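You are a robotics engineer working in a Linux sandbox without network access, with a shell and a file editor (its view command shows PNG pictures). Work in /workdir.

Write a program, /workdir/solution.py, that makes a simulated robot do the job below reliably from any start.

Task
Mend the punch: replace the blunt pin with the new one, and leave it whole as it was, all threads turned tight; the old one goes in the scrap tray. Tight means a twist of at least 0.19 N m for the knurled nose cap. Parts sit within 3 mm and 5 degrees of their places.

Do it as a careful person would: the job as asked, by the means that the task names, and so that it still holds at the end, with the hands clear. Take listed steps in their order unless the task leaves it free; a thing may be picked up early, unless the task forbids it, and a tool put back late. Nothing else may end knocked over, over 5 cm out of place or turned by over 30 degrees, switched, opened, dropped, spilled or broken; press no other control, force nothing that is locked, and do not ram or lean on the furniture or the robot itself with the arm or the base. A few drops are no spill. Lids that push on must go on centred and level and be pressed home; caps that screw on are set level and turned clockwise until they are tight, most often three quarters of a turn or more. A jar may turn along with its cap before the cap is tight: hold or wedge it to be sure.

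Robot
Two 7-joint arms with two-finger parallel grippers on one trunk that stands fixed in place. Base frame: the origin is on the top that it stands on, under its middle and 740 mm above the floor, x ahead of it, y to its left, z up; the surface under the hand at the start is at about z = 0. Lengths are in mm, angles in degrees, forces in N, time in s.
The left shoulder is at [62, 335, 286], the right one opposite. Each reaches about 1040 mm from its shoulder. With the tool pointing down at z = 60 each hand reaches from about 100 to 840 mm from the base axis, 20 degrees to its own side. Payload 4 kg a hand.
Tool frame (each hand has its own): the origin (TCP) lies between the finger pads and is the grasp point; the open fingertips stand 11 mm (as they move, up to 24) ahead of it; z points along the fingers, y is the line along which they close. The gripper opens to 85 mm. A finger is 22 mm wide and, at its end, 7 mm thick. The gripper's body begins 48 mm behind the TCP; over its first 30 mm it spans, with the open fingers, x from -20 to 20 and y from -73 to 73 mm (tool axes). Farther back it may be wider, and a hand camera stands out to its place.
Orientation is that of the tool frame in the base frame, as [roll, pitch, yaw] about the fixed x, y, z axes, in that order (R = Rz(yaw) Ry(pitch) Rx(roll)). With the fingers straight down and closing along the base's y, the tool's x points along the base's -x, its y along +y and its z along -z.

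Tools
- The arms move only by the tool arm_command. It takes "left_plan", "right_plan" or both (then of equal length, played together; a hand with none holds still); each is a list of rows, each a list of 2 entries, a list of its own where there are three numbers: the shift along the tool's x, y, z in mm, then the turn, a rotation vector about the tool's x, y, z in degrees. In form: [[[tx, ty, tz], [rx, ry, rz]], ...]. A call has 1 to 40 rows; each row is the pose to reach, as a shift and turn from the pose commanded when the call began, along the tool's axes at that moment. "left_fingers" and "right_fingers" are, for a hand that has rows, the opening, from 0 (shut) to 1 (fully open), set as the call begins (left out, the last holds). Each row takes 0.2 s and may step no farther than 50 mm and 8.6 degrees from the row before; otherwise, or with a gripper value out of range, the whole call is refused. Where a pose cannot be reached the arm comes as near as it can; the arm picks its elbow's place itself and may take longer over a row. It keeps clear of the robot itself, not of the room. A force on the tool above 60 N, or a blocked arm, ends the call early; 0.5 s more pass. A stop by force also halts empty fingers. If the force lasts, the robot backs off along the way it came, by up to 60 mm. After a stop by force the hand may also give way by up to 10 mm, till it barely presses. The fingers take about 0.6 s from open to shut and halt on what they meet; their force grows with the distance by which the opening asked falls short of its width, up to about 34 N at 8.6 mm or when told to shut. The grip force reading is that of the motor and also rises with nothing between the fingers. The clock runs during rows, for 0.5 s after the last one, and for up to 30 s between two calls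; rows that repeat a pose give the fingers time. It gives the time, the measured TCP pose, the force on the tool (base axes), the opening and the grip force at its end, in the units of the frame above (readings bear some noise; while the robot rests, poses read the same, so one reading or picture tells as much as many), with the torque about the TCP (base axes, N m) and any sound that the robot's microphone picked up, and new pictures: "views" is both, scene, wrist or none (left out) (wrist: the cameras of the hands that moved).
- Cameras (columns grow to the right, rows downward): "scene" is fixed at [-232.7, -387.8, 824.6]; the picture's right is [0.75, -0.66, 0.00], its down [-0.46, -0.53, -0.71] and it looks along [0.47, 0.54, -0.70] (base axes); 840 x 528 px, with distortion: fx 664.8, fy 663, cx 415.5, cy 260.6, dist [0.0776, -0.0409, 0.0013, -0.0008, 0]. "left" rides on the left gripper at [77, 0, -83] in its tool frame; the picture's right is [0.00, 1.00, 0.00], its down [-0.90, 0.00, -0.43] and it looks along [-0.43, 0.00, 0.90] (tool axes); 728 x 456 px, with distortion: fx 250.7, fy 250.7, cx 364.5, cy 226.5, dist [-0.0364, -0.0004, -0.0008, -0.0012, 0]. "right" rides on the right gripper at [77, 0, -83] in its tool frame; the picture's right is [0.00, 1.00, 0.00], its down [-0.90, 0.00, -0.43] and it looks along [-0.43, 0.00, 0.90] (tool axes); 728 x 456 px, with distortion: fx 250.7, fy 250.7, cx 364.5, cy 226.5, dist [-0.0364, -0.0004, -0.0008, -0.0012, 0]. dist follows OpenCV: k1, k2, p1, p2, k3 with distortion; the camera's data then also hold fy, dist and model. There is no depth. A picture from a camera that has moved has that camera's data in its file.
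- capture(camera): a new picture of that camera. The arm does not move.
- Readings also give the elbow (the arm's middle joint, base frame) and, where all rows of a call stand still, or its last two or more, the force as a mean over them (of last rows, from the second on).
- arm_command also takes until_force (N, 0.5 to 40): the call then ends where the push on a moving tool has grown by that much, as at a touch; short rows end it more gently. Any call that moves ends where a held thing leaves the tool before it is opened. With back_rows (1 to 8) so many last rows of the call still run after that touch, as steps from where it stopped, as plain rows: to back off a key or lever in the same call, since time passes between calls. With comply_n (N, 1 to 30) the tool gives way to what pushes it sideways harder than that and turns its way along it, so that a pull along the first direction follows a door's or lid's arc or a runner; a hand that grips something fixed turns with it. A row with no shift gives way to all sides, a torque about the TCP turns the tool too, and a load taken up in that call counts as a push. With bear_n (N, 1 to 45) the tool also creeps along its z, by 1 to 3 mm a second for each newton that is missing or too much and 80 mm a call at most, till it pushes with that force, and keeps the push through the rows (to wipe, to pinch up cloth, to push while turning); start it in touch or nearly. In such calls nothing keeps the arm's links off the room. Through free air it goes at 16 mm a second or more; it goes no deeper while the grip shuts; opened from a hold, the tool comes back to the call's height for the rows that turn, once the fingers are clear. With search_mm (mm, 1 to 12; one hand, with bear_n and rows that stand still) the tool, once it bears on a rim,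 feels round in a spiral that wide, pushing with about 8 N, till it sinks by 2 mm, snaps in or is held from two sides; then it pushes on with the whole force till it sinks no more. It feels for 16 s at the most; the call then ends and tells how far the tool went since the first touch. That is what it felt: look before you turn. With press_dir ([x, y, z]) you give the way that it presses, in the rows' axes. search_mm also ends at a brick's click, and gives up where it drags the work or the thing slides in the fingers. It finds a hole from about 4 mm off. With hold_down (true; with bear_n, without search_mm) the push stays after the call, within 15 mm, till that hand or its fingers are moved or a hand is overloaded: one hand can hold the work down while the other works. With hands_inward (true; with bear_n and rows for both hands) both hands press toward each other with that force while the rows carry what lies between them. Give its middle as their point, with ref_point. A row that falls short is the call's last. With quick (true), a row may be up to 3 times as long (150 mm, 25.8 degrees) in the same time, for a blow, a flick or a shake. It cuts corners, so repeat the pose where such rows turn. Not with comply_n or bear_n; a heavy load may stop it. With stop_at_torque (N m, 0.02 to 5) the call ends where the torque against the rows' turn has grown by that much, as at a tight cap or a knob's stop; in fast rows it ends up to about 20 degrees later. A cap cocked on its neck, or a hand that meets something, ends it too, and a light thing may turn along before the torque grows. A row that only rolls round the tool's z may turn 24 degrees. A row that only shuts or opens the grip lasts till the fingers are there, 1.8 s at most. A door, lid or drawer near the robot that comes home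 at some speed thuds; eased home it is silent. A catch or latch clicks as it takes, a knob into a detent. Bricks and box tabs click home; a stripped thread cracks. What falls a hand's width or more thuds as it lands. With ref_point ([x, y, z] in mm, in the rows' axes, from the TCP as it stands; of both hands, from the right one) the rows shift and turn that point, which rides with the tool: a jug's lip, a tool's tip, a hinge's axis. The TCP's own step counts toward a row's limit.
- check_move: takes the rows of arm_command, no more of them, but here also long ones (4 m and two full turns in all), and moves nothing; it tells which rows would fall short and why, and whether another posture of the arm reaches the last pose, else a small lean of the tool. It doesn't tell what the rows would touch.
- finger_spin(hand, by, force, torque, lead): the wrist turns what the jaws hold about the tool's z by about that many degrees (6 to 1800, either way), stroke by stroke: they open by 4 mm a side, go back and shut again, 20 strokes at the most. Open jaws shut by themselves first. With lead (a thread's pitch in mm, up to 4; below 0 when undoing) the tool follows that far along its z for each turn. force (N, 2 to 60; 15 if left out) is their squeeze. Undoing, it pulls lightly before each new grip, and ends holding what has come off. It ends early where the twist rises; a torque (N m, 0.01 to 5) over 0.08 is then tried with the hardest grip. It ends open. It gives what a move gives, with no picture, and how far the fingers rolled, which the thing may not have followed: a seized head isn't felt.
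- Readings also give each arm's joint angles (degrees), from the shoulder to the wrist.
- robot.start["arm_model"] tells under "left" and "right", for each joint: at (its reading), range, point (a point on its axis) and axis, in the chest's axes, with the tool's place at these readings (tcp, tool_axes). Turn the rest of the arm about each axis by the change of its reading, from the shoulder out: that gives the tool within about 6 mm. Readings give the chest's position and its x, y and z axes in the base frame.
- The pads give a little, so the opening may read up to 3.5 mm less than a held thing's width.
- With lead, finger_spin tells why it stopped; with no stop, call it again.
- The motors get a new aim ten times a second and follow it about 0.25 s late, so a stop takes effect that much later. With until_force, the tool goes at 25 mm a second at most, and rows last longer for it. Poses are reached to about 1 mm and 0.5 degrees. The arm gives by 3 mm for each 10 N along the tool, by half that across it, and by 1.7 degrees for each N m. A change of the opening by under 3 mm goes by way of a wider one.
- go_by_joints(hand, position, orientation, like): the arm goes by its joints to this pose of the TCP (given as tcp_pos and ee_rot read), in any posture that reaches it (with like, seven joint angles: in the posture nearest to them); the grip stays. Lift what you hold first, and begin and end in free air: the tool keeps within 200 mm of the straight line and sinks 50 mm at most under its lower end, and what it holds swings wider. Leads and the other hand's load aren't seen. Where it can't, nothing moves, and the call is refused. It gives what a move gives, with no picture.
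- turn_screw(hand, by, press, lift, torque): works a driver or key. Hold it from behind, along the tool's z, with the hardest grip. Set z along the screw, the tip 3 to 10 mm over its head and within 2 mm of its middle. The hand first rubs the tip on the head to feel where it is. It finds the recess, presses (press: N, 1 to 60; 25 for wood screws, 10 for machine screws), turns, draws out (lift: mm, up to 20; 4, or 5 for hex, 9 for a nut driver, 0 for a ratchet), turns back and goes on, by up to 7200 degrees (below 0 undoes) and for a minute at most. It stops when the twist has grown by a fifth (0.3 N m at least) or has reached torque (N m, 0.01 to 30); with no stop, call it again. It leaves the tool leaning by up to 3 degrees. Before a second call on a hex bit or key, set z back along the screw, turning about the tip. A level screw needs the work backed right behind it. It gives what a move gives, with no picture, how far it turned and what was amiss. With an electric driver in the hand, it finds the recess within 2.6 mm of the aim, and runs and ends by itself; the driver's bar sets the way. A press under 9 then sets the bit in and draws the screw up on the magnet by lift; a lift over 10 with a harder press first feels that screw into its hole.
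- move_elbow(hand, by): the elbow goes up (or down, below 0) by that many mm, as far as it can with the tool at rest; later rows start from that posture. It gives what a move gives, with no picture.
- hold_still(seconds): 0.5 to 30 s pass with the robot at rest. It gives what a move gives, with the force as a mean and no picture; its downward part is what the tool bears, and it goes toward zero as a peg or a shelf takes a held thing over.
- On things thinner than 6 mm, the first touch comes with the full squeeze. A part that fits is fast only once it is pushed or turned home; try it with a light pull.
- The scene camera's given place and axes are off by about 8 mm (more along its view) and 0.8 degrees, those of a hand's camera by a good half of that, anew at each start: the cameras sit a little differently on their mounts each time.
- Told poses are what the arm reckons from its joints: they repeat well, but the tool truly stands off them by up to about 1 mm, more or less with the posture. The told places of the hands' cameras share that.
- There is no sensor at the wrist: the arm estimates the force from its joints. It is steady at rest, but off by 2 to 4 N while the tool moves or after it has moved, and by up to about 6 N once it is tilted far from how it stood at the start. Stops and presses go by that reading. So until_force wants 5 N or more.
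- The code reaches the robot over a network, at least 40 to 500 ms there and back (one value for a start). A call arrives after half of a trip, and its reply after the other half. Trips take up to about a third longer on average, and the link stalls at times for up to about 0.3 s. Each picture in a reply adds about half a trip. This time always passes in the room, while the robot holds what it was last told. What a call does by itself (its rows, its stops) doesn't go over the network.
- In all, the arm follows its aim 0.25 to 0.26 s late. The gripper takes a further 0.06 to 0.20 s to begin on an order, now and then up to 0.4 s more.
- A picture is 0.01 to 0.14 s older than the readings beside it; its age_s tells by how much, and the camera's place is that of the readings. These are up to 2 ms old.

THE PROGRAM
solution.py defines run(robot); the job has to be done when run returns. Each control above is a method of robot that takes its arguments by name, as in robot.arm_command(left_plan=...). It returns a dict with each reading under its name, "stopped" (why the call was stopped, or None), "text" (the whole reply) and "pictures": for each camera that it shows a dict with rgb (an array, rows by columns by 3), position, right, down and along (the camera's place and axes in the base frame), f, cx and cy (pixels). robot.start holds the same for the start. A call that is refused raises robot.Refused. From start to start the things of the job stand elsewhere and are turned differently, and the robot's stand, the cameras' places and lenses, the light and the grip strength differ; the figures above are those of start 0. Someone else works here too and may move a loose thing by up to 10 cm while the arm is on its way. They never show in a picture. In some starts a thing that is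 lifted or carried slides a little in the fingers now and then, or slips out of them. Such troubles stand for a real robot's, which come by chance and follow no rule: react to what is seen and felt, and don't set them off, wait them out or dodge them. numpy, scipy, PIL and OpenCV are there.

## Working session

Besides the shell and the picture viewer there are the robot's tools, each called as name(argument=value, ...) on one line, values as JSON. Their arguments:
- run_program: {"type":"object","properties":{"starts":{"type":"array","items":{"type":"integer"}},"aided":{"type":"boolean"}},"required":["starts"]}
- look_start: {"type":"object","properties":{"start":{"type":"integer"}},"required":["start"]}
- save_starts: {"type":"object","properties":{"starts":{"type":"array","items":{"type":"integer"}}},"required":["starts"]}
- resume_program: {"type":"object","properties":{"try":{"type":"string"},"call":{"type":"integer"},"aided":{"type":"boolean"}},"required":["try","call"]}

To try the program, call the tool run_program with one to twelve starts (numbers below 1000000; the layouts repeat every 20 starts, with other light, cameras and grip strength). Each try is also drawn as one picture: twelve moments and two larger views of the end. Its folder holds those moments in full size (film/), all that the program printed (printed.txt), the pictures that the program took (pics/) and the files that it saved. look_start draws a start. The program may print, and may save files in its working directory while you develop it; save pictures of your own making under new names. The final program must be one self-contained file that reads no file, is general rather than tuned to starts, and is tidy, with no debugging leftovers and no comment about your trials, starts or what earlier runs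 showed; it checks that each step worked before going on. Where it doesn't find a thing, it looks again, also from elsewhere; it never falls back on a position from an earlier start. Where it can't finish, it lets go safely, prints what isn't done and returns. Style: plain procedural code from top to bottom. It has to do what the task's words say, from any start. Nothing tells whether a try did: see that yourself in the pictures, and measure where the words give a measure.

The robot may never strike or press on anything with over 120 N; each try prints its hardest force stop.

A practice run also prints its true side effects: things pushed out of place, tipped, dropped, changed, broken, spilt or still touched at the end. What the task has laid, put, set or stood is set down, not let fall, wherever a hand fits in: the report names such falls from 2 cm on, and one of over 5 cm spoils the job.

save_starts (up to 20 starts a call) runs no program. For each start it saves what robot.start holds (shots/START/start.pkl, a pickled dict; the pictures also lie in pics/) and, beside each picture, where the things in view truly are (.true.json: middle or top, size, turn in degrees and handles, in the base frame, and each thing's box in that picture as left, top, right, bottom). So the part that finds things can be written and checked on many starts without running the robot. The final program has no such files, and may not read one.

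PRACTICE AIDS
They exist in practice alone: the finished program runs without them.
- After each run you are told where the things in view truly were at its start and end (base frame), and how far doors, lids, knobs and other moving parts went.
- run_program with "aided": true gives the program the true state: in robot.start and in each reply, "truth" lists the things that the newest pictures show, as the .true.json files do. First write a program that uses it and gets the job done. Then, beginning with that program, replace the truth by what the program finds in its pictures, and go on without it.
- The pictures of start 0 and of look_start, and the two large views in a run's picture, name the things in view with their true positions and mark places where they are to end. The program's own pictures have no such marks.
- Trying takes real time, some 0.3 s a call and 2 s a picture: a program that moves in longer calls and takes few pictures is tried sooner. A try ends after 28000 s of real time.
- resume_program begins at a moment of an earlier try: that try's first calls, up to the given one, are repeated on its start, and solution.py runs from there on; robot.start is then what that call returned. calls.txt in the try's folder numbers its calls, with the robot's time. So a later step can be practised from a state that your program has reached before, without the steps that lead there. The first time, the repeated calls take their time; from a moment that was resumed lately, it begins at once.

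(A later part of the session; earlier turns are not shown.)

```bash
cd /workdir; cat src/00_head.py src/10_see.py src/20_parts.py
```

```text
"""Mend the marking punch: strip it, scrap the blunt pin, and build it up again round the new pin.

Lengths are in mm and angles in degrees, in the base frame unless said otherwise. A hand's
orientation is a yaw (the side that its camera is on) and a lean (the fingers tip toward that side).
"""
import functools
import itertools
import math

import cv2
import numpy as np
from scipy import ndimage, optimize
from scipy.spatial.transform import Rotation

HANDS = ("left", "right")
SIDE = {"left": 1.0, "right": -1.0}
SHOULDER = {"left": np.array([62.0, 335.0, 286.0]), "right": np.array([62.0, -335.0, 286.0])}
UP = np.array([0.0, 0.0, 1.0])
CAMERA = np.array([77.0, 0.0, -83.0])
UPPER_ARM, FOREARM, WRIST_LENGTH = 421.0, 314.0, 310.0

MAP_CENTRE, MAP_HALF, MAP_PITCH = (440.0, 0.0), 560.0, 4.0
MAP_LEVELS = (0, 15, 30, 45, 65, 85, 110, 140, 170, 200, 235, 270, 300)

THREAD_PITCH, THREAD_LENGTH, STROKE = 1.5, 6.0, 160.0
TIGHT_TWIST = 0.3
SAFE_HEIGHT = 92.0
YAWS = np.arange(-180.0, 180.0, 15.0)
LEANS = (0.0, -15.0, 15.0, -25.0, 25.0, -35.0, 35.0, 45.0, 55.0)

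# Each part is a solid of revolution. Its pose is its middle and the axis from its foot to its top.
#   profile, rims: (distance from the foot, radius) of its outline and of its visible circles
#   lying, droop: the height of its middle and its slope when it lies
#   grips, bite: how far from its middle it may be gripped, the best first, and how far the fingertips pass that place
#   width, opening: the finger gap on it and round it
#   seat: the height of its middle when it is set on the punch
PIN = dict(rims=[(19, 10.5), (23, 10.5)], radius=10.5, lying=8.7, droop=5.5, bite=16.0, width=12.0, opening=28.0, seat=97.0)
PIN_TAIL = [(0, 6), (19, 6), (19.01, 10.5), (23, 10.5), (23.01, 6)]
PARTS = {
    "old pin": dict(PIN, profile=PIN_TAIL + [(74, 6), (79, 3.5)], length=79.0, grips=(22.0, 6.0, -3.0), colour="dark"),
    "new pin": dict(PIN, profile=PIN_TAIL + [(68, 6), (80, 0.8)], length=80.0, grips=(8.0, -3.0, 18.0), colour="steel"),
    "spring": dict(profile=[(0, 9.8), (22, 9.8)], rims=[(0, 6.5), (0, 9.5), (7.3, 9.5), (14.7, 9.5), (22, 9.5), (22, 6.5)], length=22.0, radius=10.5,
                   lying=10.5, droop=0.0, grips=(0.0,), bite=7.0, width=21.0, opening=37.0, seat=91.0, colour="green"),
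    "bush": dict(profile=[(0, 11), (16, 11)], rims=[(0, 7), (0, 11), (16, 11), (16, 7)], length=16.0, radius=11.0,
                 lying=11.0, droop=0.0, grips=(0.0,), bite=5.5, width=22.0, opening=38.0, seat=110.0, colour="bronze"),
    "cap": dict(profile=[(0, 18), (55, 18), (58, 16)], rims=[(0, 15), (0, 18), (58, 16), (58, 6.7)], length=58.0, radius=18.0,
                lying=18.5, droop=0.0, grips=(6.0, -7.0, 16.0), bite=15.0, width=36.0, opening=52.0, seat=100.0, colour="black"),
}

state = {}


class Stuck(Exception):
    """A step can't be done."""


class Dropped(Exception):
    """The held part has left the fingers."""


# ---------------------------------------------------------------- geometry

def heading(angle):
    return np.array([math.cos(math.radians(angle)), math.sin(math.radians(angle)), 0.0])


def bearing(vector):
    return math.degrees(math.atan2(vector[1], vector[0]))


def wrap(angle):
    return (angle + 180.0) % 360.0 - 180.0


def unit(vectors):
    return vectors / np.maximum(np.linalg.norm(vectors, axis=-1, keepdims=True), 1e-9)


def at(point, height):
    return np.array([point[0], point[1], height], float)


def apart(first, second):
    """The level distance between two points."""
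    return math.hypot(first[0] - second[0], first[1] - second[1])


def grid(centre, half, pitch, height):
    """A level square of points round a centre, indexed by x, then y."""
    steps = np.arange(-half, half + pitch / 2, pitch)
    x, y = np.meshgrid(centre[0] + steps, centre[1] + steps, indexing="ij")
    return np.dstack([x, y, np.full(x.shape, float(height))])


def along_part(name, middle, axis, count=2):
    """Evenly spaced points on a part's axis, from its foot to its top."""
    return middle + np.linspace(-0.5, 0.5, count)[:, None] * PARTS[name]["length"] * axis


def tool_axes(yaw, lean):
    sin, cos = math.sin(math.radians(lean)), math.cos(math.radians(lean))
    return np.column_stack([cos * heading(yaw) + sin * UP, heading(yaw - 90.0), sin * heading(yaw) - cos * UP])


def yaw_and_lean(axes):
    yaw = wrap(bearing(axes[:, 1]) + 90.0)
    return yaw, math.degrees(math.atan2(axes[:, 2] @ heading(yaw), -axes[2, 2]))


def fingertip(gap):
    """How far the fingertips stand ahead of the TCP at a finger gap."""
    return 24.0 - 13.0 * (gap / 85.0) ** 3


# ---------------------------------------------------------------- pictures

def project(view, points):
    """Pixels of base-frame points; those behind or far beside the camera land outside the picture."""
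    local = (points - view["position"].astype(points.dtype)) @ view["axes"].astype(points.dtype)
    depth = np.maximum(local[..., 2], 1e-3)
    x, y = local[..., 0] / depth, local[..., 1] / depth
    k1, k2, p1, p2 = map(float, view["dist"][:4])
    square = np.minimum(x * x + y * y, 4.5)
    radial = 1.0 + square * (k1 + k2 * square)
    x, y = np.clip(x, -3.0, 3.0), np.clip(y, -3.0, 3.0)
    column = x * radial + 2 * p1 * x * y + p2 * (square + 2 * x * x)
    row = y * radial + 2 * p2 * x * y + p1 * (square + 2 * y * y)
    pixels = np.stack([view["f"] * column + view["cx"], view["fy"] * row + view["cy"]], -1)
    return np.where(local[..., 2:] > 5.0, pixels, -1000.0)


def sample(image, pixels):
    """Values of an image at an array of pixels, zero outside it; a mask of bytes gives 0 to 1."""
    flat = pixels.reshape(-1, 2).astype(np.float32)
    padded = np.zeros((-(-len(flat) // 1024) * 1024, 2), np.float32)
    padded[:len(flat)] = flat
    values = cv2.remap(image, padded.reshape(-1, 1024, 2), None, cv2.INTER_LINEAR)
    values = values.reshape((-1,) + image.shape[2:])[:len(flat)].reshape(pixels.shape[:-1] + image.shape[2:])
    return values / np.float32(255.0) if image.dtype == np.uint8 else values


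def new_view(hand, picture, gap):
    """A hand camera's picture with its told pose and the tool's pose and opening at that moment."""
    view = {key: picture[key] for key in ("rgb", "f", "fy", "cx", "cy", "dist")}
    told = np.column_stack([picture["right"], picture["down"], picture["along"]])
    view.update(hand=hand, told=(np.array(picture["position"], float), told), tool=measured(hand), gap=gap)
    return view


def mounted(view, error):
    """The view with its camera shifted and turned on its mount by six values."""
    position, axes = view["told"]
    return dict(view, position=position + axes @ error[:3], axes=axes @ Rotation.from_rotvec(error[3:6], degrees=True).as_matrix())


def tones(rgb, blur):
    """Red against green, green against blue, and brightness, all as logarithms."""
    logs = np.log(cv2.GaussianBlur(rgb.astype(np.float32), (0, 0), blur) + 12.0)
    return np.dstack([logs[..., 0] - logs[..., 1], logs[..., 1] - logs[..., 2], logs.mean(2)])


def table_hue(views):
    """The commonest bright hue in front of the robot, as one camera sees it."""
    values = np.concatenate([sample(tones(view["rgb"], 1.5), project(mounted(view, np.zeros(6)), grid((330, 0), 250, 8, 0))).reshape(-1, 3) for view in views])
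    hues = values[values[:, 2] > np.percentile(values[:, 2], 90) - 0.6, :2]
    hue = np.median(hues, 0)
    for _ in range(4):
        hue = hues[np.linalg.norm(hues - hue, axis=1) < 0.05].mean(0)
    return hue


def gripper_mask(view):
    """The pixels that the hand's own gripper leaves free."""
    half = view["gap"] / 2.0
    tip = fingertip(view["gap"])
    pad = [(x, y, z) for x in (-12.0, 12.0) for y, z in ((half - 0.5, tip + 1.5), (half + 9.0, tip + 1.5), (half - 0.5, tip - 40.0), (half + 17.0, tip - 30.0))]
    links = [(x, y, z) for x in (-20.0, 20.0) for y, z in ((half + 2.0, tip - 38.0), (half + 30.0, tip - 34.0), (8.0, -70.0), (75.0, -70.0))]
    body = [(x, y, -48.0) for x in (-40.0, 30.0) for y in (-38.0, 38.0)]
    free = np.full(view["rgb"].shape[:2], 255, np.uint8)
    origin, axes = view["tool"]
    for points in (pad, links, body):
        for side in (-1.0, 1.0):
            pixels = project(view, origin + (np.array(points) * [1.0, side, 1.0]) @ axes.T)
            cv2.fillConvexPoly(free, cv2.convexHull(np.round(pixels).astype(np.int32)), 0)
    return free


def oddness(tone):
    """How much each pixel differs from the ground around it, from 0 to 255."""
    scale = np.float32([150.0, 150.0, 50.0])
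    ground = (cv2.medianBlur(np.clip(128.0 + tone * scale, 0, 255).astype(np.uint8), 51) - np.float32(128.0)) / scale
    return np.minimum(255.0 * np.linalg.norm((tone - ground) / np.float32([0.15, 0.15, 0.5]), axis=2), 255.0).astype(np.uint8)


def edge_field(tone):
    """Each pixel's edge direction as a doubled angle, scaled against the contrast around it."""
    weighted = tone * np.float32([2.0, 2.0, 1.0])
    across, along = (cv2.Sobel(weighted, cv2.CV_32F, *order, scale=0.125) for order in ((1, 0), (0, 1)))
    energy = (across ** 2 + along ** 2).sum(2)
    floor = 4.0 * np.percentile(energy, 25) + 0.012 ** 2
    scale = np.sqrt((energy + floor) * (cv2.GaussianBlur(energy, (0, 0), 2.5) + floor))
    return np.dstack([(across ** 2 - along ** 2).sum(2), 2.0 * (across * along).sum(2)]) / scale[..., None]


def read_view(view):
    """The view with its corrected pose, colour masks and edges."""
    view = mounted(view, state["mount"].get(view["hand"], np.zeros(6)))
    free = gripper_mask(view)
    tone = tones(view["rgb"], 1.2)
    tone[..., :2] -= state["hue"][view["hand"]]
    like_table = (np.abs(tone[..., 0]) < 0.07) & (tone[..., 1] > -0.08) & (tone[..., 1] < 0.14) & (free > 0)
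    tone[..., 2] -= np.percentile(tone[like_table, 2], 60) if like_table.any() else 5.0
    red, yellow, light = cv2.split(tone)
    masks = {"table": like_table & (light > -0.8),
             "blue": yellow < -0.4,
             "red": (red > 0.4) & (yellow < 0.25) & (light > -1.7),
             "black": (light < -1.05) & (yellow < 0.3),
             "yellow": (yellow > 0.25) & (red > -0.1) & (light > -1.7),
             "green": (red < -0.3) & (yellow > -0.15),
             "bronze": (yellow > 0.17) & (red > 0.0) & (light > -1.3)}
    masks["ground"], odd = masks["table"] | masks["yellow"], oddness(tone) & free
    view.update({name: mask * free for name, mask in masks.items()})
    view.update(steel=odd * ((yellow < 0.2) & (yellow > -0.5) & (np.abs(red) < 0.25) & (light > -1.2)), dark=odd * (masks["red"] | (light < -0.5) & (yellow < 0.3)))
    view.update(free=free, edges=edge_field(tones(view["rgb"], 0.8)) * (free > 0)[..., None])
    return view


def share(views, name, points, spread=0):
    """For each point, the share of the views that see it in which it falls on a mask."""
    hits, seen = 0.0, 0.0
    for view in views:
        pixels = project(view, points)
        mask = cv2.dilate(view[name], np.ones((spread, spread))) if spread else view[name]
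        hits, seen = hits + sample(mask & view["free"], pixels), seen + sample(view["free"], pixels)
    return hits / np.maximum(seen, min(2.0, len(views)))


# ---------------------------------------------------------------- the punch and the cameras' mounts

def find_punch(views):
    """Where a red tip stands over a black cap over a blue block, or None."""
    def layer(name, height, spread=0):
        return share(views, name, grid(MAP_CENTRE, MAP_HALF, MAP_PITCH, height), spread)
    blue = ndimage.uniform_filter(layer("blue", 30.0), 15)
    score = ndimage.gaussian_filter(blue * layer("black", 100.0) * layer("red", 129.0, 7), 1.0)
    best = np.unravel_index(score.argmax(), score.shape)
    return grid(MAP_CENTRE, MAP_HALF, MAP_PITCH, 0.0)[best] if score[best] > 0.15 else None


def screw_places(centre, turn):
    return np.array([at(centre, 12.7) + i * 51.0 * heading(turn) + j * 36.0 * heading(turn + 90.0) for i in (-1, 1) for j in (-1, 1)])


def find_screws(views, centre, slack):
    """The plate's turn, and (view number, screw number, pixel) for each of its screws that shows."""
    plane = grid(centre, 95.0, 0.5, 12.7)
    ring = np.exp(-((np.hypot(*np.mgrid[-13:14, -13:14]) * 0.5 - 3.3) / 1.5) ** 2).astype(np.float32)
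    matches = []
    for view in views:
        level = sample(cv2.cvtColor(view["rgb"], cv2.COLOR_RGB2GRAY).astype(np.float32), project(view, plane))
        matches.append(cv2.matchTemplate(np.pad(level, 13, mode="edge"), ring, cv2.TM_CCOEFF_NORMED))
    wide = [cv2.GaussianBlur(cv2.dilate(np.maximum(match, 0.0) ** 3, np.ones((slack, slack))), (0, 0), 2.0) for match in matches]

    def cells(turn):
        return np.round((screw_places(centre, turn) - plane[0, 0])[:, :2] / 0.5).astype(int)

    def votes(image, turn):
        return sum(image[i - 44:i + 45, j - 44:j + 45] for i, j in cells(turn))

    turn = max(np.arange(0.0, 180.0, 1.5), key=lambda angle: sum(votes(image, angle).max() for image in wide))
    sightings = []
    for number, (view, match, image) in enumerate(zip(views, matches, wide)):
        shift = np.array(ndimage.maximum_position(votes(image, turn))) - 44
        for screw, corner in enumerate(cells(turn) + shift - slack):
            i, j = corner + ndimage.maximum_position(match[corner[0]:corner[0] + 2 * slack + 1, corner[1]:corner[1] + 2 * slack + 1])
            if match[i, j] > 0.62:
                middle = np.array(ndimage.center_of_mass(np.maximum(match[i - 3:i + 4, j - 3:j + 4] - match[i, j] + 0.2, 0.0))) - 3.0
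                sightings.append((number, screw, project(view, plane[i, j] + 0.5 * at(middle, 0.0))))
    return turn, sightings


def fit_mount(views, centre):
    """The camera's error on its mount and the punch's axis and turn, from the plate's screws, or None."""
    error = np.zeros(6)
    for slack in (13, 7):
        turn, sightings = find_screws([mounted(view, error) for view in views], centre, slack)
        if len(sightings) < 12:
            return None

        def misfit(values):
            moved, places = [mounted(view, values) for view in views], screw_places(values[6:8], values[8])
            misses = [project(moved[number], places[screw]) - pixel for number, screw, pixel in sightings]
            return np.concatenate(misses + [values[:3] * 0.02, values[3:6] * 0.2])

        fit = optimize.least_squares(misfit, np.r_[error, centre[:2], turn], loss="cauchy", f_scale=0.6, x_scale="jac")
        error, centre, turn = fit.x[:6], at(fit.x[6:8], 0.0), fit.x[8]
    return (error, centre, turn) if np.percentile(np.abs(fit.fun), 80) < 0.8 else None


# ---------------------------------------------------------------- the tray and the room

def find_tray(views, near, half):
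    """The middle of the yellow tray and the direction of its long side, or None."""
    plane = grid(near, half + 102.0, 3.0, 0.0)
    yellow, other = 0.0, 0.0
    for view in views:
        foot, rim = project(view, plane), project(view, plane + 27.0 * UP)
        rest = view["free"] & ~view["black"] & ~view["yellow"]
        yellow += np.minimum(sample(view["yellow"], foot), sample(view["yellow"], rim))
        other += np.maximum(sample(rest, foot), sample(rest, rim))
    evidence, known = (yellow - other) / np.maximum(yellow + other, 1.0), np.minimum(yellow + other, 1.0)
    offsets = grid((0.0, 0.0), 102.0, 3.0, 0.0)
    best = (0.0, None, None)
    for turn in np.arange(0.0, 180.0, 3.0):
        outside = np.maximum(np.abs(offsets @ heading(turn)) - 65.0, np.abs(offsets @ heading(turn + 90.0)) - 50.0)
        template = np.where(outside < 14.0, np.clip(-outside / 2.0, -1.0, 1.0), 0.0).astype(np.float32)
        weight = np.maximum(cv2.matchTemplate(known, np.abs(template), cv2.TM_CCORR), 0.3 * np.abs(template).sum())
        score = cv2.matchTemplate(evidence, template, cv2.TM_CCORR) / weight
        best = max(best, (score.max(), at(plane[34:, 34:][ndimage.maximum_position(score)], 0.0), turn), key=lambda entry: entry[0])
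    note('tray', best)  # dev
    return best[1:] if best[0] > 0.5 else None


def height_map(views):
    """For each cell of the table, the lowest height at which some view looks through to bare table."""
    masks = [cv2.erode(cv2.morphologyEx(view["table"], cv2.MORPH_CLOSE, np.ones((3, 3))), np.ones((3, 3))) for view in views]
    heights = np.full(grid(MAP_CENTRE, MAP_HALF, MAP_PITCH, 0.0).shape[:2], 300.0)
    for height in MAP_LEVELS[:-1]:
        closed = heights == 300.0
        points = grid(MAP_CENTRE, MAP_HALF, MAP_PITCH, height)[closed]
        pixels = [project(view, points) for view in views]
        through = sum(sample(mask, place) for mask, place in zip(masks, pixels))
        seen = sum(sample(view["free"], place) for view, place in zip(views, pixels))
        heights[closed] = np.where(through > np.clip(0.4 * seen, 0.9, 2.5), height, 300.0)
    return ndimage.grey_closing(heights, 5)


# ---------------------------------------------------------------- loose parts, as solids of revolution

@functools.lru_cache
def template(name):
    """A part's edges from its middle along its axis, to the side and toward the eye: points, directions, and weights by the eye's angle.

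    A pin's sides count against it where they run on past its ends, as those of a rim or a board do.
    """
    part = PARTS[name]
    stations, radii = np.array(part["profile"], float).T
    rows = []
    for station, sign in itertools.product(np.arange(2.0, stations[-1] - 1.0, 4.0), (-1.0, 1.0)):
        radius = np.interp(station, stations, radii)
        rows.append((station, sign * radius, 0.0, 0.2, sign * (np.interp(station + 0.2, stations, radii) - radius), 0.0, 1.0))
    for (station, radius), angle in itertools.product(part["rims"], np.arange(16) * math.pi / 8):
        rows.append((station, radius * math.cos(angle), radius * math.sin(angle), 0.0, -math.sin(angle), math.cos(angle), 1.0))
    if "pin" in name:
        rows += [(station, side, 0.0, 1.0, 0.0, 0.0, -1.0) for station in (-14.0, -10.0, -6.0, 86.0, 90.0, 94.0) for side in (-6.0, 6.0)]
    points, tangents, weights = np.split(np.array(rows), [3, 6], axis=1)
    angles = np.radians(np.arange(0.0, 181.0, 5.0))[:, None, None]
    probes = points[:, None] + np.array([1.5, 3.0, 6.0, 10.0, 15.0, 22.0, 32.0, 45.0])[:, None] * np.stack([np.cos(angles), 0.0 * angles, np.sin(angles)], -1)
    inside = np.hypot(probes[..., 1], probes[..., 2]) < np.interp(probes[..., 0], stations, radii, 0.0, 0.0) - 0.5
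    return np.float32(points - [stations[-1] / 2.0, 0.0, 0.0]), np.float32(unit(tangents)), np.float32(weights[:, 0] * ~inside.any(2))


def outline(name, view, middles, axes):
    """For each of some poses of a part, the pixels of its edges, their directions there and their weights."""
    points, tangents, weights = template(name)
    toward = unit(view["position"] - middles)
    side = unit(np.cross(toward + 1e-4, axes))
    frames = np.float32(np.stack([axes, side, np.cross(axes, side)], 1))
    places = np.float32(middles)[:, None] + points @ frames
    pixels = project(view, places)
    angles = np.degrees(np.arccos(np.clip((toward * axes).sum(1), -1.0, 1.0)))
    return pixels, project(view, places + tangents @ frames) - pixels, weights[np.round(angles / 5.0).astype(int)]


def match(name, views, middles, axes):
    """How well a part's edges, its colour and the ground round it agree with the views, for each of some poses."""
    middles, axes = np.broadcast_arrays(np.atleast_2d(middles), np.atleast_2d(axes))
    total, seen = 0.0, 0.0
    for view in views:
        pixels, runs, weights = outline(name, view, middles, axes)
        weights = weights / np.maximum(weights, 0.0).sum(1, keepdims=True)
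        edges, free, (x, y) = sample(view["edges"], pixels), sample(view["free"], pixels), np.moveaxis(runs, -1, 0)
        agreement = (edges[..., 0] * (y * y - x * x) - edges[..., 1] * 2.0 * x * y) / (x * x + y * y + 1e-6)
        colour, outward = view[PARTS[name]["colour"]], pixels - project(view, middles)[:, None]
        if "pin" in name:
            outward = np.stack([y, -x], -1) * np.sign(outward[..., :1] * y[..., None] - outward[..., 1:] * x[..., None])
            contrast = sample(colour, pixels - 4.0 * outward) + sample(view["ground"], pixels + 7.0 * outward) - free
        else:
            contrast = sample(colour, pixels - 0.15 * outward) - sample(colour, pixels + 0.6 * outward) - 0.4 * free
        total += (weights * np.where(weights < 0.0, np.maximum(agreement, 0.0), agreement + 0.5 * contrast)).sum(1)
        seen += (np.maximum(weights, 0.0) * free).sum(1)
    return total / np.maximum(seen, 0.6 * len(views))


def settled(name, middles, axes):
    """The nearest poses in which a part stands or lies on the ground."""
    part = PARTS[name]
    standing, droop = np.abs(axes[..., 2:]) > 0.7, math.radians(part["droop"])
    axes = np.where(standing, np.sign(axes[..., 2:]) * UP, unit(axes * [1.0, 1.0, 0.0]) * math.cos(droop) - UP * math.sin(droop))
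    heights = floor_height(middles)[..., None] + np.where(standing, part["length"] / 2.0, part["lying"])
    return np.concatenate([middles[..., :2], heights], -1), axes


def evolve(name, views, middles, axes, spreads):
    """The best score and pose that are bred from some poses by smaller and smaller chance changes; a pose at rest is preferred."""
    length, chance = PARTS[name]["length"], np.random.default_rng(0)
    for spread in spreads:
        afloat = middles[:, 2] - settled(name, middles, axes)[0][:, 2]
        scores = match(name, views, middles, axes) - 0.05 * (afloat != 0.0) + 0.1 * np.minimum(afloat, 0.0)
        parents = np.resize(np.argsort(-scores)[:12], 241)
        noise = chance.normal(0.0, spread, (7, 241, 1)) * (np.arange(241) > 0)[:, None]
        middles = middles[parents] + np.hstack(noise[:3]) + noise[3] * axes[parents] * length / 25.0
        axes = unit(axes[parents] + np.hstack(noise[4:]) * 2.0 / length)
        axes[1::7] *= -1.0
        middles[1::2], axes[1::2] = settled(name, middles[1::2], axes[1::2])
    return scores.max(), middles[0], axes[0]


def best_near(name, views, point):
    """A rough fit round a point: the best standing poses and the best lying ones, as two starts for a closer search."""
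    length, chance = PARTS[name]["length"], np.random.default_rng(0)
    standing = grid(point, 10.0, 1.25, 0.0).reshape(-1, 3)
    angles, along, across = chance.uniform([0.0, -length / 2.5, -7.0], [2.0 * math.pi, length / 2.5, 7.0], (int(25 * length), 3)).T
    level = np.column_stack([np.cos(angles), np.sin(angles), 0.0 * angles])
    lying = point + along[:, None] * level + across[:, None] * np.cross(level, UP)
    return [evolve(name, views, *settled(name, middles, axes), (2.0, 1.0, 0.0)) for middles, axes in ((standing, UP + 0.0 * standing), (lying, level))]


def likely_points(name, views, near, half):
    """Free places where a patch of a part's colour shows."""
    plane = grid(near, half, 3.0, 0.0)
    evidence = np.maximum(*[share(views, PARTS[name]["colour"], plane + UP * height) for height in (10.0, 25.0)])
    evidence = ndimage.gaussian_filter(evidence, 2.0) - 0.8 * ndimage.gaussian_filter(evidence, 12.0)
    cells = np.argwhere((evidence == ndimage.maximum_filter(evidence, 9)) & (evidence > 0.1))
    points = plane[tuple(cells.T)][np.argsort(-evidence[tuple(cells.T)])]
    free = (room_clearance(points + 90.0 * UP) > 4.0) & (solid_clearance(points + 50.0 * UP, name) > 0.0) & (points[:, 0] > -50.0)
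    return points[free][:50]


def has_room(name, middle, axis):
    """Whether a pose keeps a part out of all other known things; a pin must also keep off the unknown ones, whose edges look like it."""
    points = along_part(name, middle, axis, 7)[1:-1]
    return solid_clearance(points, name).min() > 2.0 and ("pin" not in name or room_clearance(points).min() > 2.0)


def sightings(name, views, near, half):
    """The poses within a square in which a part may show, as (score, middle, axis) and the best first."""
    rough = []
    for point in likely_points(name, views, near, half):
        facing = facing_views(views, at(point, floor_height(point) + 15.0))
        rough += [(fit, facing) for fit in best_near(name, facing, point) if has_room(name, *fit[1:])] if len(facing) > 1 else []
    rough.sort(key=lambda entry: -entry[0][0])
    fits = [evolve(name, facing, fit[1][None], fit[2][None], (4.0, 3.0, 2.0, 2.0, 1.0, 1.0, 0.5, 0.5, 0.25, 0.0)) for fit, facing in rough[:6]]
    return sorted((fit for fit in fits if has_room(name, *fit[1:])), key=lambda fit: -fit[0])


def facing_views(views, point):
    """The three nearest views that have a point in their picture with nothing known before it."""
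    views = [view for view in views if sample(view["free"], project(view, point)) > 0.5 and in_sight(point, view["position"])]
    return sorted(views, key=lambda view: apart(view["position"], point))[:3]


def confirm_part(name, view, half):
    """Make a loose part's pose exact from a close view; False if it isn't about where it was."""
    middle, axis = state["poses"][name]
    for reach, pitch, swing in ((half, half / 8.0, 4.0), (1.5, 0.3, 1.0)):
        spins = Rotation.from_euler("z", swing * np.arange(-3, 4)[:, None] * (abs(axis[2]) < 0.9), degrees=True)
        middles = grid(middle, reach, pitch, middle[2]).reshape(-1, 3)
        score, middle, axis = max(((scores.max(), middles[scores.argmax()], turned) for turned in np.unique(spins.apply(axis), axis=0)
                                   for scores in [match(name, [view], middles, turned)]), key=lambda fit: fit[0])
    note('confirm', name, score, middle, axis, 'shift', middle - state["poses"][name][0], truth_of(name))  # dev
    if score > 0.45:
        state["poses"][name] = middle, axis
    return score > 0.45
```

```bash
cd /workdir; cat src/30_room.py src/40_move.py
```

```text
# ---------------------------------------------------------------- clearance

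def within(points, place, half_length, half_width):
    """Whether points lie over a rectangle that is given by its middle and turn."""
    offsets = points - place[0]
    return (np.abs(offsets @ heading(place[1])) < half_length) & (np.abs(offsets @ heading(place[1] + 90.0)) < half_width)


def floor_height(points):
    """The height of the punch's block or plate, the tray's floor or the table under points."""
    return 24.0 * within(points, state["punch"], 32.0, 28.0) + 12.0 * within(points, state["punch"], 60.0, 45.0) + 4.0 * within(points, state["tray"], 63.0, 48.0)


def map_room(views, least):
    """Keep a field of distances to all that stands about, has no model of its own and is of some least height."""
    heights, cells = height_map(views), grid(MAP_CENTRE, MAP_HALF, MAP_PITCH, 0.0)
    modelled = (cells[..., 0] < 125.0) | within(cells, state["punch"], 95.0, 80.0) | within(cells, state["tray"], 115.0, 85.0)
    for name, pose in state["poses"].items():
        for point in along_part(name, *pose, 9):
            modelled |= np.linalg.norm((cells - point)[..., :2], axis=2) < 16.0
    heights[modelled] = 0.0
    blobs, count = ndimage.label(heights > 0)
    slight = (np.bincount(blobs.ravel()) * MAP_PITCH ** 2 < 400.0) | (ndimage.maximum(heights, blobs, np.arange(count + 1)) < least)
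    heights[slight[blobs]] = 0.0
    beside = {level: cv2.distanceTransform((heights < level).astype(np.uint8), cv2.DIST_L2, 5) * MAP_PITCH for level in MAP_LEVELS[1:]}
    state["room"] = np.dstack([np.min([np.maximum(distance, height - level) for level, distance in beside.items()], 0)
                               for height in np.arange(0.0, 440.0, MAP_PITCH).tolist()]).astype(np.float16)
    state["bare"] = share(views, "table", cells)


def map_cells(points):
    """The map's indices for an array of points."""
    corner = at(MAP_CENTRE, MAP_HALF) - MAP_HALF
    return tuple(np.clip(np.round((points - corner) / MAP_PITCH).astype(int), 0, np.array(state["room"].shape) - 1).T)


def room_clearance(points):
    return state["room"][map_cells(points)].astype(float)


def solid_clearance(points, skip=None):
    """For each point, about how far it is from the robot's stand, the punch, the tray and the parts."""
    punch, (tray, turn) = state["punch"], state["tray"]
    boxes = [(*punch, 60.0, 45.0, 0.0, 12.0), (*punch, 34.0, 30.0, 0.0, 36.0), (np.array([-20.0, 0.0, 0.0]), 0.0, 90.0, 27.0, 83.0, 108.0)]
    for sign in (-1.0, 1.0):
        boxes.append((tray + sign * 63.0 * heading(turn), turn, 2.5, 50.0, 0.0, 28.0))
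        boxes.append((tray + sign * 48.0 * heading(turn + 90.0), turn, 65.0, 2.5, 0.0, 28.0))
    rods = [(punch[0], UP, 15.0, 76.0), (np.zeros(3), UP, 49.0, 83.0), (105.0 * UP, np.array([-0.26, 0.0, 0.966]), 25.0, 700.0)]
    rods += [(at(SHOULDER[hand], 0.0), UP, 58.0, 340.0) for hand in HANDS]
    rods += [(along_part(name, *pose)[0], pose[1], PARTS[name]["radius"], PARTS[name]["length"]) for name, pose in state["poses"].items() if name != skip]
    distances = []
    for middle, angle, length, width, low, high in boxes:
        offset = points - middle
        distances.append(np.max([np.abs(offset @ heading(angle)) - length, np.abs(offset @ heading(angle + 90.0)) - width, low - offset[:, 2], offset[:, 2] - high], 0))
    for foot, axis, radius, length in rods:
        along = (points - foot) @ axis
        distances.append(np.max([np.linalg.norm(points - foot - along[:, None] * axis, axis=1) - radius, -along, along - length], 0))
    return np.min(distances, 0)


@functools.lru_cache
def hand_points(gap):
    """Points all over the fingers, palm, camera and wrist, in the tool frame."""
    half, tip = gap / 2.0, fingertip(gap)
    blocks = [((-11, 11), (half, half + 8), (tip - 10, tip), 8), ((-11, 11), (half, half + 14), (tip - 42, tip - 10), 11),
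              ((-19, 19), (half, half + 33), (-48, tip - 42), 13), ((-20, 20), (0, 60 + 0.36 * half), (-98, -48), 14),
              ((-56, -30), (0, 18), (-125, -80), 18), ((38, 102), (0, 15), (-126, -80), 16), ((38, 84), (0, 47), (-175, -136), 16),
              ((-38, 38), (0, 38), (-240, -98), 20), ((-50, 50), (0, 50), (-360, -240), 26)]
    points = []
    for *spans, pitch in blocks:
        block = np.stack(np.meshgrid(*[np.linspace(low, high, math.ceil((high - low) / pitch) + 1) for low, high in spans]), -1)
        block[1:-1, 1:-1, 1:-1] = np.nan
        points.append(block[~np.isnan(block[..., 0])])
    points = np.concatenate(points)
    return np.concatenate([points, points * [1.0, -1.0, 1.0]])


def held_points():
    """Points all over the held part, in the tool frame."""
    name, middle, axis = state["held"]
    across = np.array([0.0, 1.0, 0.0]), np.cross(axis, [0.0, 1.0, 0.0])
    profile = np.array(PARTS[name]["profile"], float).T
    stations = np.r_[profile[0], np.linspace(0.0, profile[0, -1], 6)]
    return np.array([middle + (station - profile[0, -1] / 2.0) * axis + np.interp(station, *profile) * (math.cos(angle) * across[0] + math.sin(angle) * across[1])
                     for station in stations for angle in np.arange(8) * math.pi / 4])


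def hang(axes, gap):
    """The height of the lowest point of the hand and what it holds, over the TCP."""
    local = np.concatenate([hand_points(round(gap)), held_points()]) if state["held"] else hand_points(round(gap))
    return (local @ axes[2]).min()


def in_sight(point, eye, skip=None):
    """Whether nothing known stands between a place and a point."""
    line = np.linspace(point, eye, 30)[2:]
    return solid_clearance(line, skip).min() > 0.0 and room_clearance(line[line[:, 2] > 60.0]).min(initial=1.0) > 0.0


def clearance(hand, poses, gap, skip=None, load=False):
    """The least room round a hand and its forearm, and with load round what it holds, over some poses of the tool."""
    local = hand_points(round(gap))
    if load and state["held"]:
        local = np.concatenate([local, held_points()])
    points = np.concatenate([position + local @ axes.T for position, axes in poses])
    behind = np.tile(local[:, 2] < -30.0, len(poses))
    wrists = [position - WRIST_LENGTH * axes[:, 2] for position, axes in poses]
    forearm = np.concatenate([np.linspace(wrist, top_elbow(hand, wrist), 6) for wrist in wrists])
    return min(room_clearance(points).min(), solid_clearance(points, skip).min(), points[behind, 2].min(), room_clearance(forearm).min() - 60.0)


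def top_elbow(hand, wrist):
    """Where the elbow is when it stands as high as it can for a place of the wrist."""
    reach = np.linalg.norm(wrist - SHOULDER[hand])
    line = (wrist - SHOULDER[hand]) / reach
    along = min(UPPER_ARM, (UPPER_ARM ** 2 - FOREARM ** 2 + reach ** 2) / (2.0 * reach))
    upward = UP - line[2] * line
    return SHOULDER[hand] + along * line + math.sqrt(UPPER_ARM ** 2 - along ** 2) * upward / max(np.linalg.norm(upward), 1e-6)


def strain(hand, position, axes):
    """How near a pose is to the ends of the arm's reach and of its wrist's bend and roll; infinite beyond them."""
    wrist = position - WRIST_LENGTH * axes[:, 2]
    reach, outward = np.linalg.norm(wrist - SHOULDER[hand]), bearing(wrist - SHOULDER[hand])
    if not 250.0 < reach < 715.0:
        return math.inf
    forearm = wrist - top_elbow(hand, wrist)
    bend = math.degrees(math.atan2(forearm @ heading(outward), -forearm[2]) - math.atan2(axes[:, 2] @ heading(outward), -axes[2, 2]))
    if not 4.0 < bend < 118.0:
        return math.inf
    roll = abs(wrap(yaw_and_lean(axes)[0] - bearing(position - SHOULDER[hand])))
    return max(0.0, 285.0 - reach) * 0.6 + max(0.0, reach - 600.0) * 0.3 + max(0.0, 25.0 - bend) + max(0.0, roll - 120.0) * 0.5


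# ---------------------------------------------------------------- moving

def measured(hand):
    reply = state["reply"]
    return np.array(reply[hand + "_tcp_pos"], float), Rotation.from_euler("xyz", reply[hand + "_ee_rot"], degrees=True).as_matrix()


def finger_gap():
    return state["reply"][state["hand"] + "_finger_gap"]


def aim():
    """The position, yaw and lean that the working hand was last sent to."""
    position, axes = state["aim"][state["hand"]]
    return (position, *yaw_and_lean(axes))


def path(begin, end, step, turn):
    """Tool poses in even steps from one position, yaw and lean to another, turning the short way."""
    shift, spin, tip = end[0] - begin[0], wrap(end[1] - begin[1]), end[2] - begin[2]
    count = max(1, math.ceil(max(np.linalg.norm(shift) / step, math.hypot(spin, tip) / turn)))
    return [(begin[0] + part * shift, tool_axes(begin[1] + part * spin, begin[2] + part * tip)) for part in np.arange(1, count + 1) / count]


def as_rows(poses):
    start, axes = state["aim"][state["hand"]]
    return [[(axes.T @ (position - start)).tolist(), Rotation.from_matrix(axes.T @ turned).as_rotvec(degrees=True).tolist()] for position, turned in poses]


def play(poses, **options):
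    """Send the working hand through poses; False if it was stopped or fell short."""
    hand = state["hand"]
    dev_drop(poses, options)  # dev
    state["reply"] = state["robot"].arm_command(**{hand + "_plan": as_rows(poses)}, **options)
    note_move(hand, poses, options)  # dev
    arrived = not state["reply"]["stopped"] and "bear_n" not in options and np.linalg.norm(measured(hand)[0] - poses[-1][0]) < 6.0
    state["aim"][hand] = poses[-1] if arrived else measured(hand)
    if state["held"]:
        if not arrived:
            state["reply"] = state["robot"].hold_still(seconds=0.7)
        if finger_gap() < state["width"] - 6.0:
            raise Dropped()
    return arrived


def move(position=None, yaw=None, lean=None, step=35.0, turn=7.5, **options):
    """Move the working hand in a straight line; what is left out stays as it is."""
    goal = [old if new is None else new for old, new in zip(aim(), (position, yaw, lean))]
    poses = path(aim(), goal, step, turn)
    return all(play(poses[first:first + 40], **options) for first in range(0, len(poses), 40))


def glide(position=None, yaw=None, lean=None):
    """Move through free air, and learn from the reading what the arm's aim really is."""
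    if not move(position, yaw, lean) and not move(position, yaw, lean, until_force=15):
        raise Stuck("the arm didn't get where it was sent")
    position, axes = state["aim"][state["hand"]]
    state["aim"][state["hand"]] = (position + measured(state["hand"])[0]) / 2.0, axes


def feel_to(position, force=7.0):
    """Move slowly to a position; False if the hand touched something on the way."""
    return move(position, step=4.0, until_force=force)


def set_fingers(gap):
    play([state["aim"][state["hand"]]] * 3, **{state["hand"] + "_fingers": gap / 85.0})


def roll(angle, pace=22.0, height=None, gap=None, **options):
    """Set the fingers, then turn the hand about its own axis, anticlockwise seen from above, and end at a height; False if it was stopped."""
    position, axes = state["aim"][state["hand"]]
    count = math.ceil(abs(angle) / pace)
    poses = [(position, axes @ Rotation.from_euler("z", -angle * row / count, degrees=True).as_matrix()) for row in range(1, count + 1)]
    if height is not None:
        poses.append((at(position, height), poses[-1][1]))
    if gap is not None:
        poses, options[state["hand"] + "_fingers"] = [(position, axes)] * 3 + poses, gap / 85.0
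    return play(poses, **options)


def raise_elbow():
    """Bring the elbow back up if the arm has swung it down toward the table."""
    hand = state["hand"]
    position, axes = measured(hand)
    height = state["reply"][hand + "_elbow"][2]
    sag = top_elbow(hand, position - WRIST_LENGTH * axes[:, 2])[2] - height
    if sag > 45.0 and height < 600.0:
        state["reply"] = state["robot"].move_elbow(hand=hand, by=sag - 5.0)
        note('  elbow', sag, state["reply"][hand + "_elbow"], state["reply"][hand + "_joint angles"])  # dev


def in_reach(waypoints):
    """Whether the arm says that it can follow the working hand through some waypoints."""
    poses = [pose for begin, end in zip([aim()] + waypoints, waypoints) for pose in path(begin, end, 90.0, 25.0)]
    verdict = state["robot"].check_move(**{state["hand"] + "_plan": as_rows(poses[:39] + poses[-1:])})["text"]
    note('route', waypoints[-1], verdict[22:110]) if 'short' in verdict else None  # dev
    return "short" not in verdict


def route(position, yaw, lean):
    """Waypoints up, across and down to a pose, at the lowest height that is clear and in reach; or None.

    The hand turns with no more than a slight lean, which keeps the wrist from flipping over.
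    """
    hand, (start, yaw0, lean0) = state["hand"], aim()
    out0, out1 = bearing(start - SHOULDER[hand]), bearing(position - SHOULDER[hand])
    spin = wrap(yaw - out1) - wrap(yaw0 - out0) + wrap(out1 - out0)
    slight0, slight1 = (lean0, lean) if abs(spin) < 20.0 else np.clip([lean0, lean], -25.0, 25.0)
    lowest = min(hang(tool_axes(yaw, each), finger_gap()) for each in (lean0, slight0, slight1, lean))
    for height in SAFE_HEIGHT - lowest + np.array([0.0, 30.0, 60.0, 100.0, 140.0, 190.0, 240.0, 300.0]):
        top, over = at(start, max(height, start[2])), at(position, max(height, position[2]))
        across = [(top + part * (over - top), yaw0 + part * spin, slight0 + part * (slight1 - slight0)) for part in np.linspace(0.0, 1.0, int(abs(spin) // 100.0) + 2)]
        waypoints = [(top, yaw0, lean0)] + across + [(over, yaw, lean)]
        poses = [pose for begin, end in zip(waypoints, waypoints[1:]) for pose in path(begin, end, 20.0, 12.0)]
        if all(strain(hand, *pose) < math.inf for pose in poses) and clearance(hand, poses, finger_gap(), load=True) > 14.0:
            waypoints.append((position, yaw, lean))
            return waypoints if in_reach(waypoints) else None
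    return None


def travel(waypoints):
    for position, yaw, lean in waypoints:
        start, yaw0, lean0 = aim()
        if np.linalg.norm(position - start) > 2.0 or abs(wrap(yaw - yaw0)) + abs(lean - lean0) > 1.0:
            glide(position, yaw, lean)
            raise_elbow()


def ranked(options, gap, skip=None, load=False):
    """The best few of (cost, hand, position, yaw, lean, way in), with strain and lack of room added to the cost."""
    costed = [(cost + strain(hand, position, tool_axes(yaw, lean)), hand, position, yaw, lean, way) for cost, hand, position, yaw, lean, way in options]
    best = []
    for cost, hand, position, yaw, lean, way in sorted(costed, key=lambda option: option[0]):
        if cost == math.inf or len(best) == 10 and cost > best[-1][0]:
            break
        room = clearance(hand, [(position + part * way, tool_axes(yaw, lean)) for part in (0.0, 0.3, 0.6, 1.0)], gap, skip, load)
        if room > 1.5:
            best = sorted(best + [(cost + 120.0 / min(room, 20.0), hand, position, yaw, lean, way)], key=lambda option: option[0])[:10]
    return best


def approach(best):
    """Travel to the way in of the first ranked option that can be reached; its position, yaw and lean, or None."""
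    for hand in dict.fromkeys(option[1] for option in best):
        use_hand(hand)
        for afresh in (False, True):
            if afresh or abs(state["reply"][hand + "_joint angles"][4]) > 110.0:
                go_home()
            for cost, _, position, yaw, lean, way in (option for option in best if option[1] == hand):
                waypoints = route(position + way, yaw, lean)
                if waypoints:
                    note('approach', hand, cost, position, yaw, lean)  # dev
                    travel(waypoints)
                    return position, yaw, lean
    return None


def turning_cost(hand, yaw):
    """The price of changing hands or of turning the working one to a yaw, and of not using the main hand."""
    return (0.03 * abs(wrap(yaw - aim()[1])) if hand == state["hand"] else 25.0) + (0.0 if hand == state["main"] else 35.0)


def go_home():
    """Raise the working hand, at an easy distance from its shoulder, and take it to its own side in the arm's usual posture."""
    hand, (position, yaw, lean) = state["hand"], aim()
    if position[2] < 345.0:
        move(at(position, max(position[2], 220.0)))
        reach = np.clip(apart(position, SHOULDER[hand]), 200.0, 470.0)
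        move(at(SHOULDER[hand], 350.0) + reach * heading(bearing(position - SHOULDER[hand])), yaw, 0.0)
    state["reply"] = state["robot"].go_by_joints(hand=hand, position=[480.0, SIDE[hand] * 260.0, 350.0], orientation=[180.0, 0.0, 0.0],
                                                 like=[10.0, 20.0, 0.0, 85.0, 0.0, 75.0, -10.0])
    state["aim"][hand] = measured(hand)


def stow():
    """Lift the working hand from its home to where it is out of the other arm's way."""
    side = SIDE[state["hand"]]
    glide(np.array([450.0, side * 335.0, 450.0]), 0.0, 0.0)
    glide(np.array([520.0, side * 335.0, 640.0]), 0.0, 60.0)


def use_hand(hand):
    """Make a hand the working one, with the other stowed and its own camera calibrated."""
    if hand != state["hand"]:
        go_home()
        stow()
        state["hand"] = hand
        glide(np.array([450.0, SIDE[hand] * 335.0, 450.0]), 0.0, 0.0)
        go_home()
    if hand not in state["mount"]:
        calibrate()
    state["punch"] = state["punch by"].get(hand, state["punch"])
```

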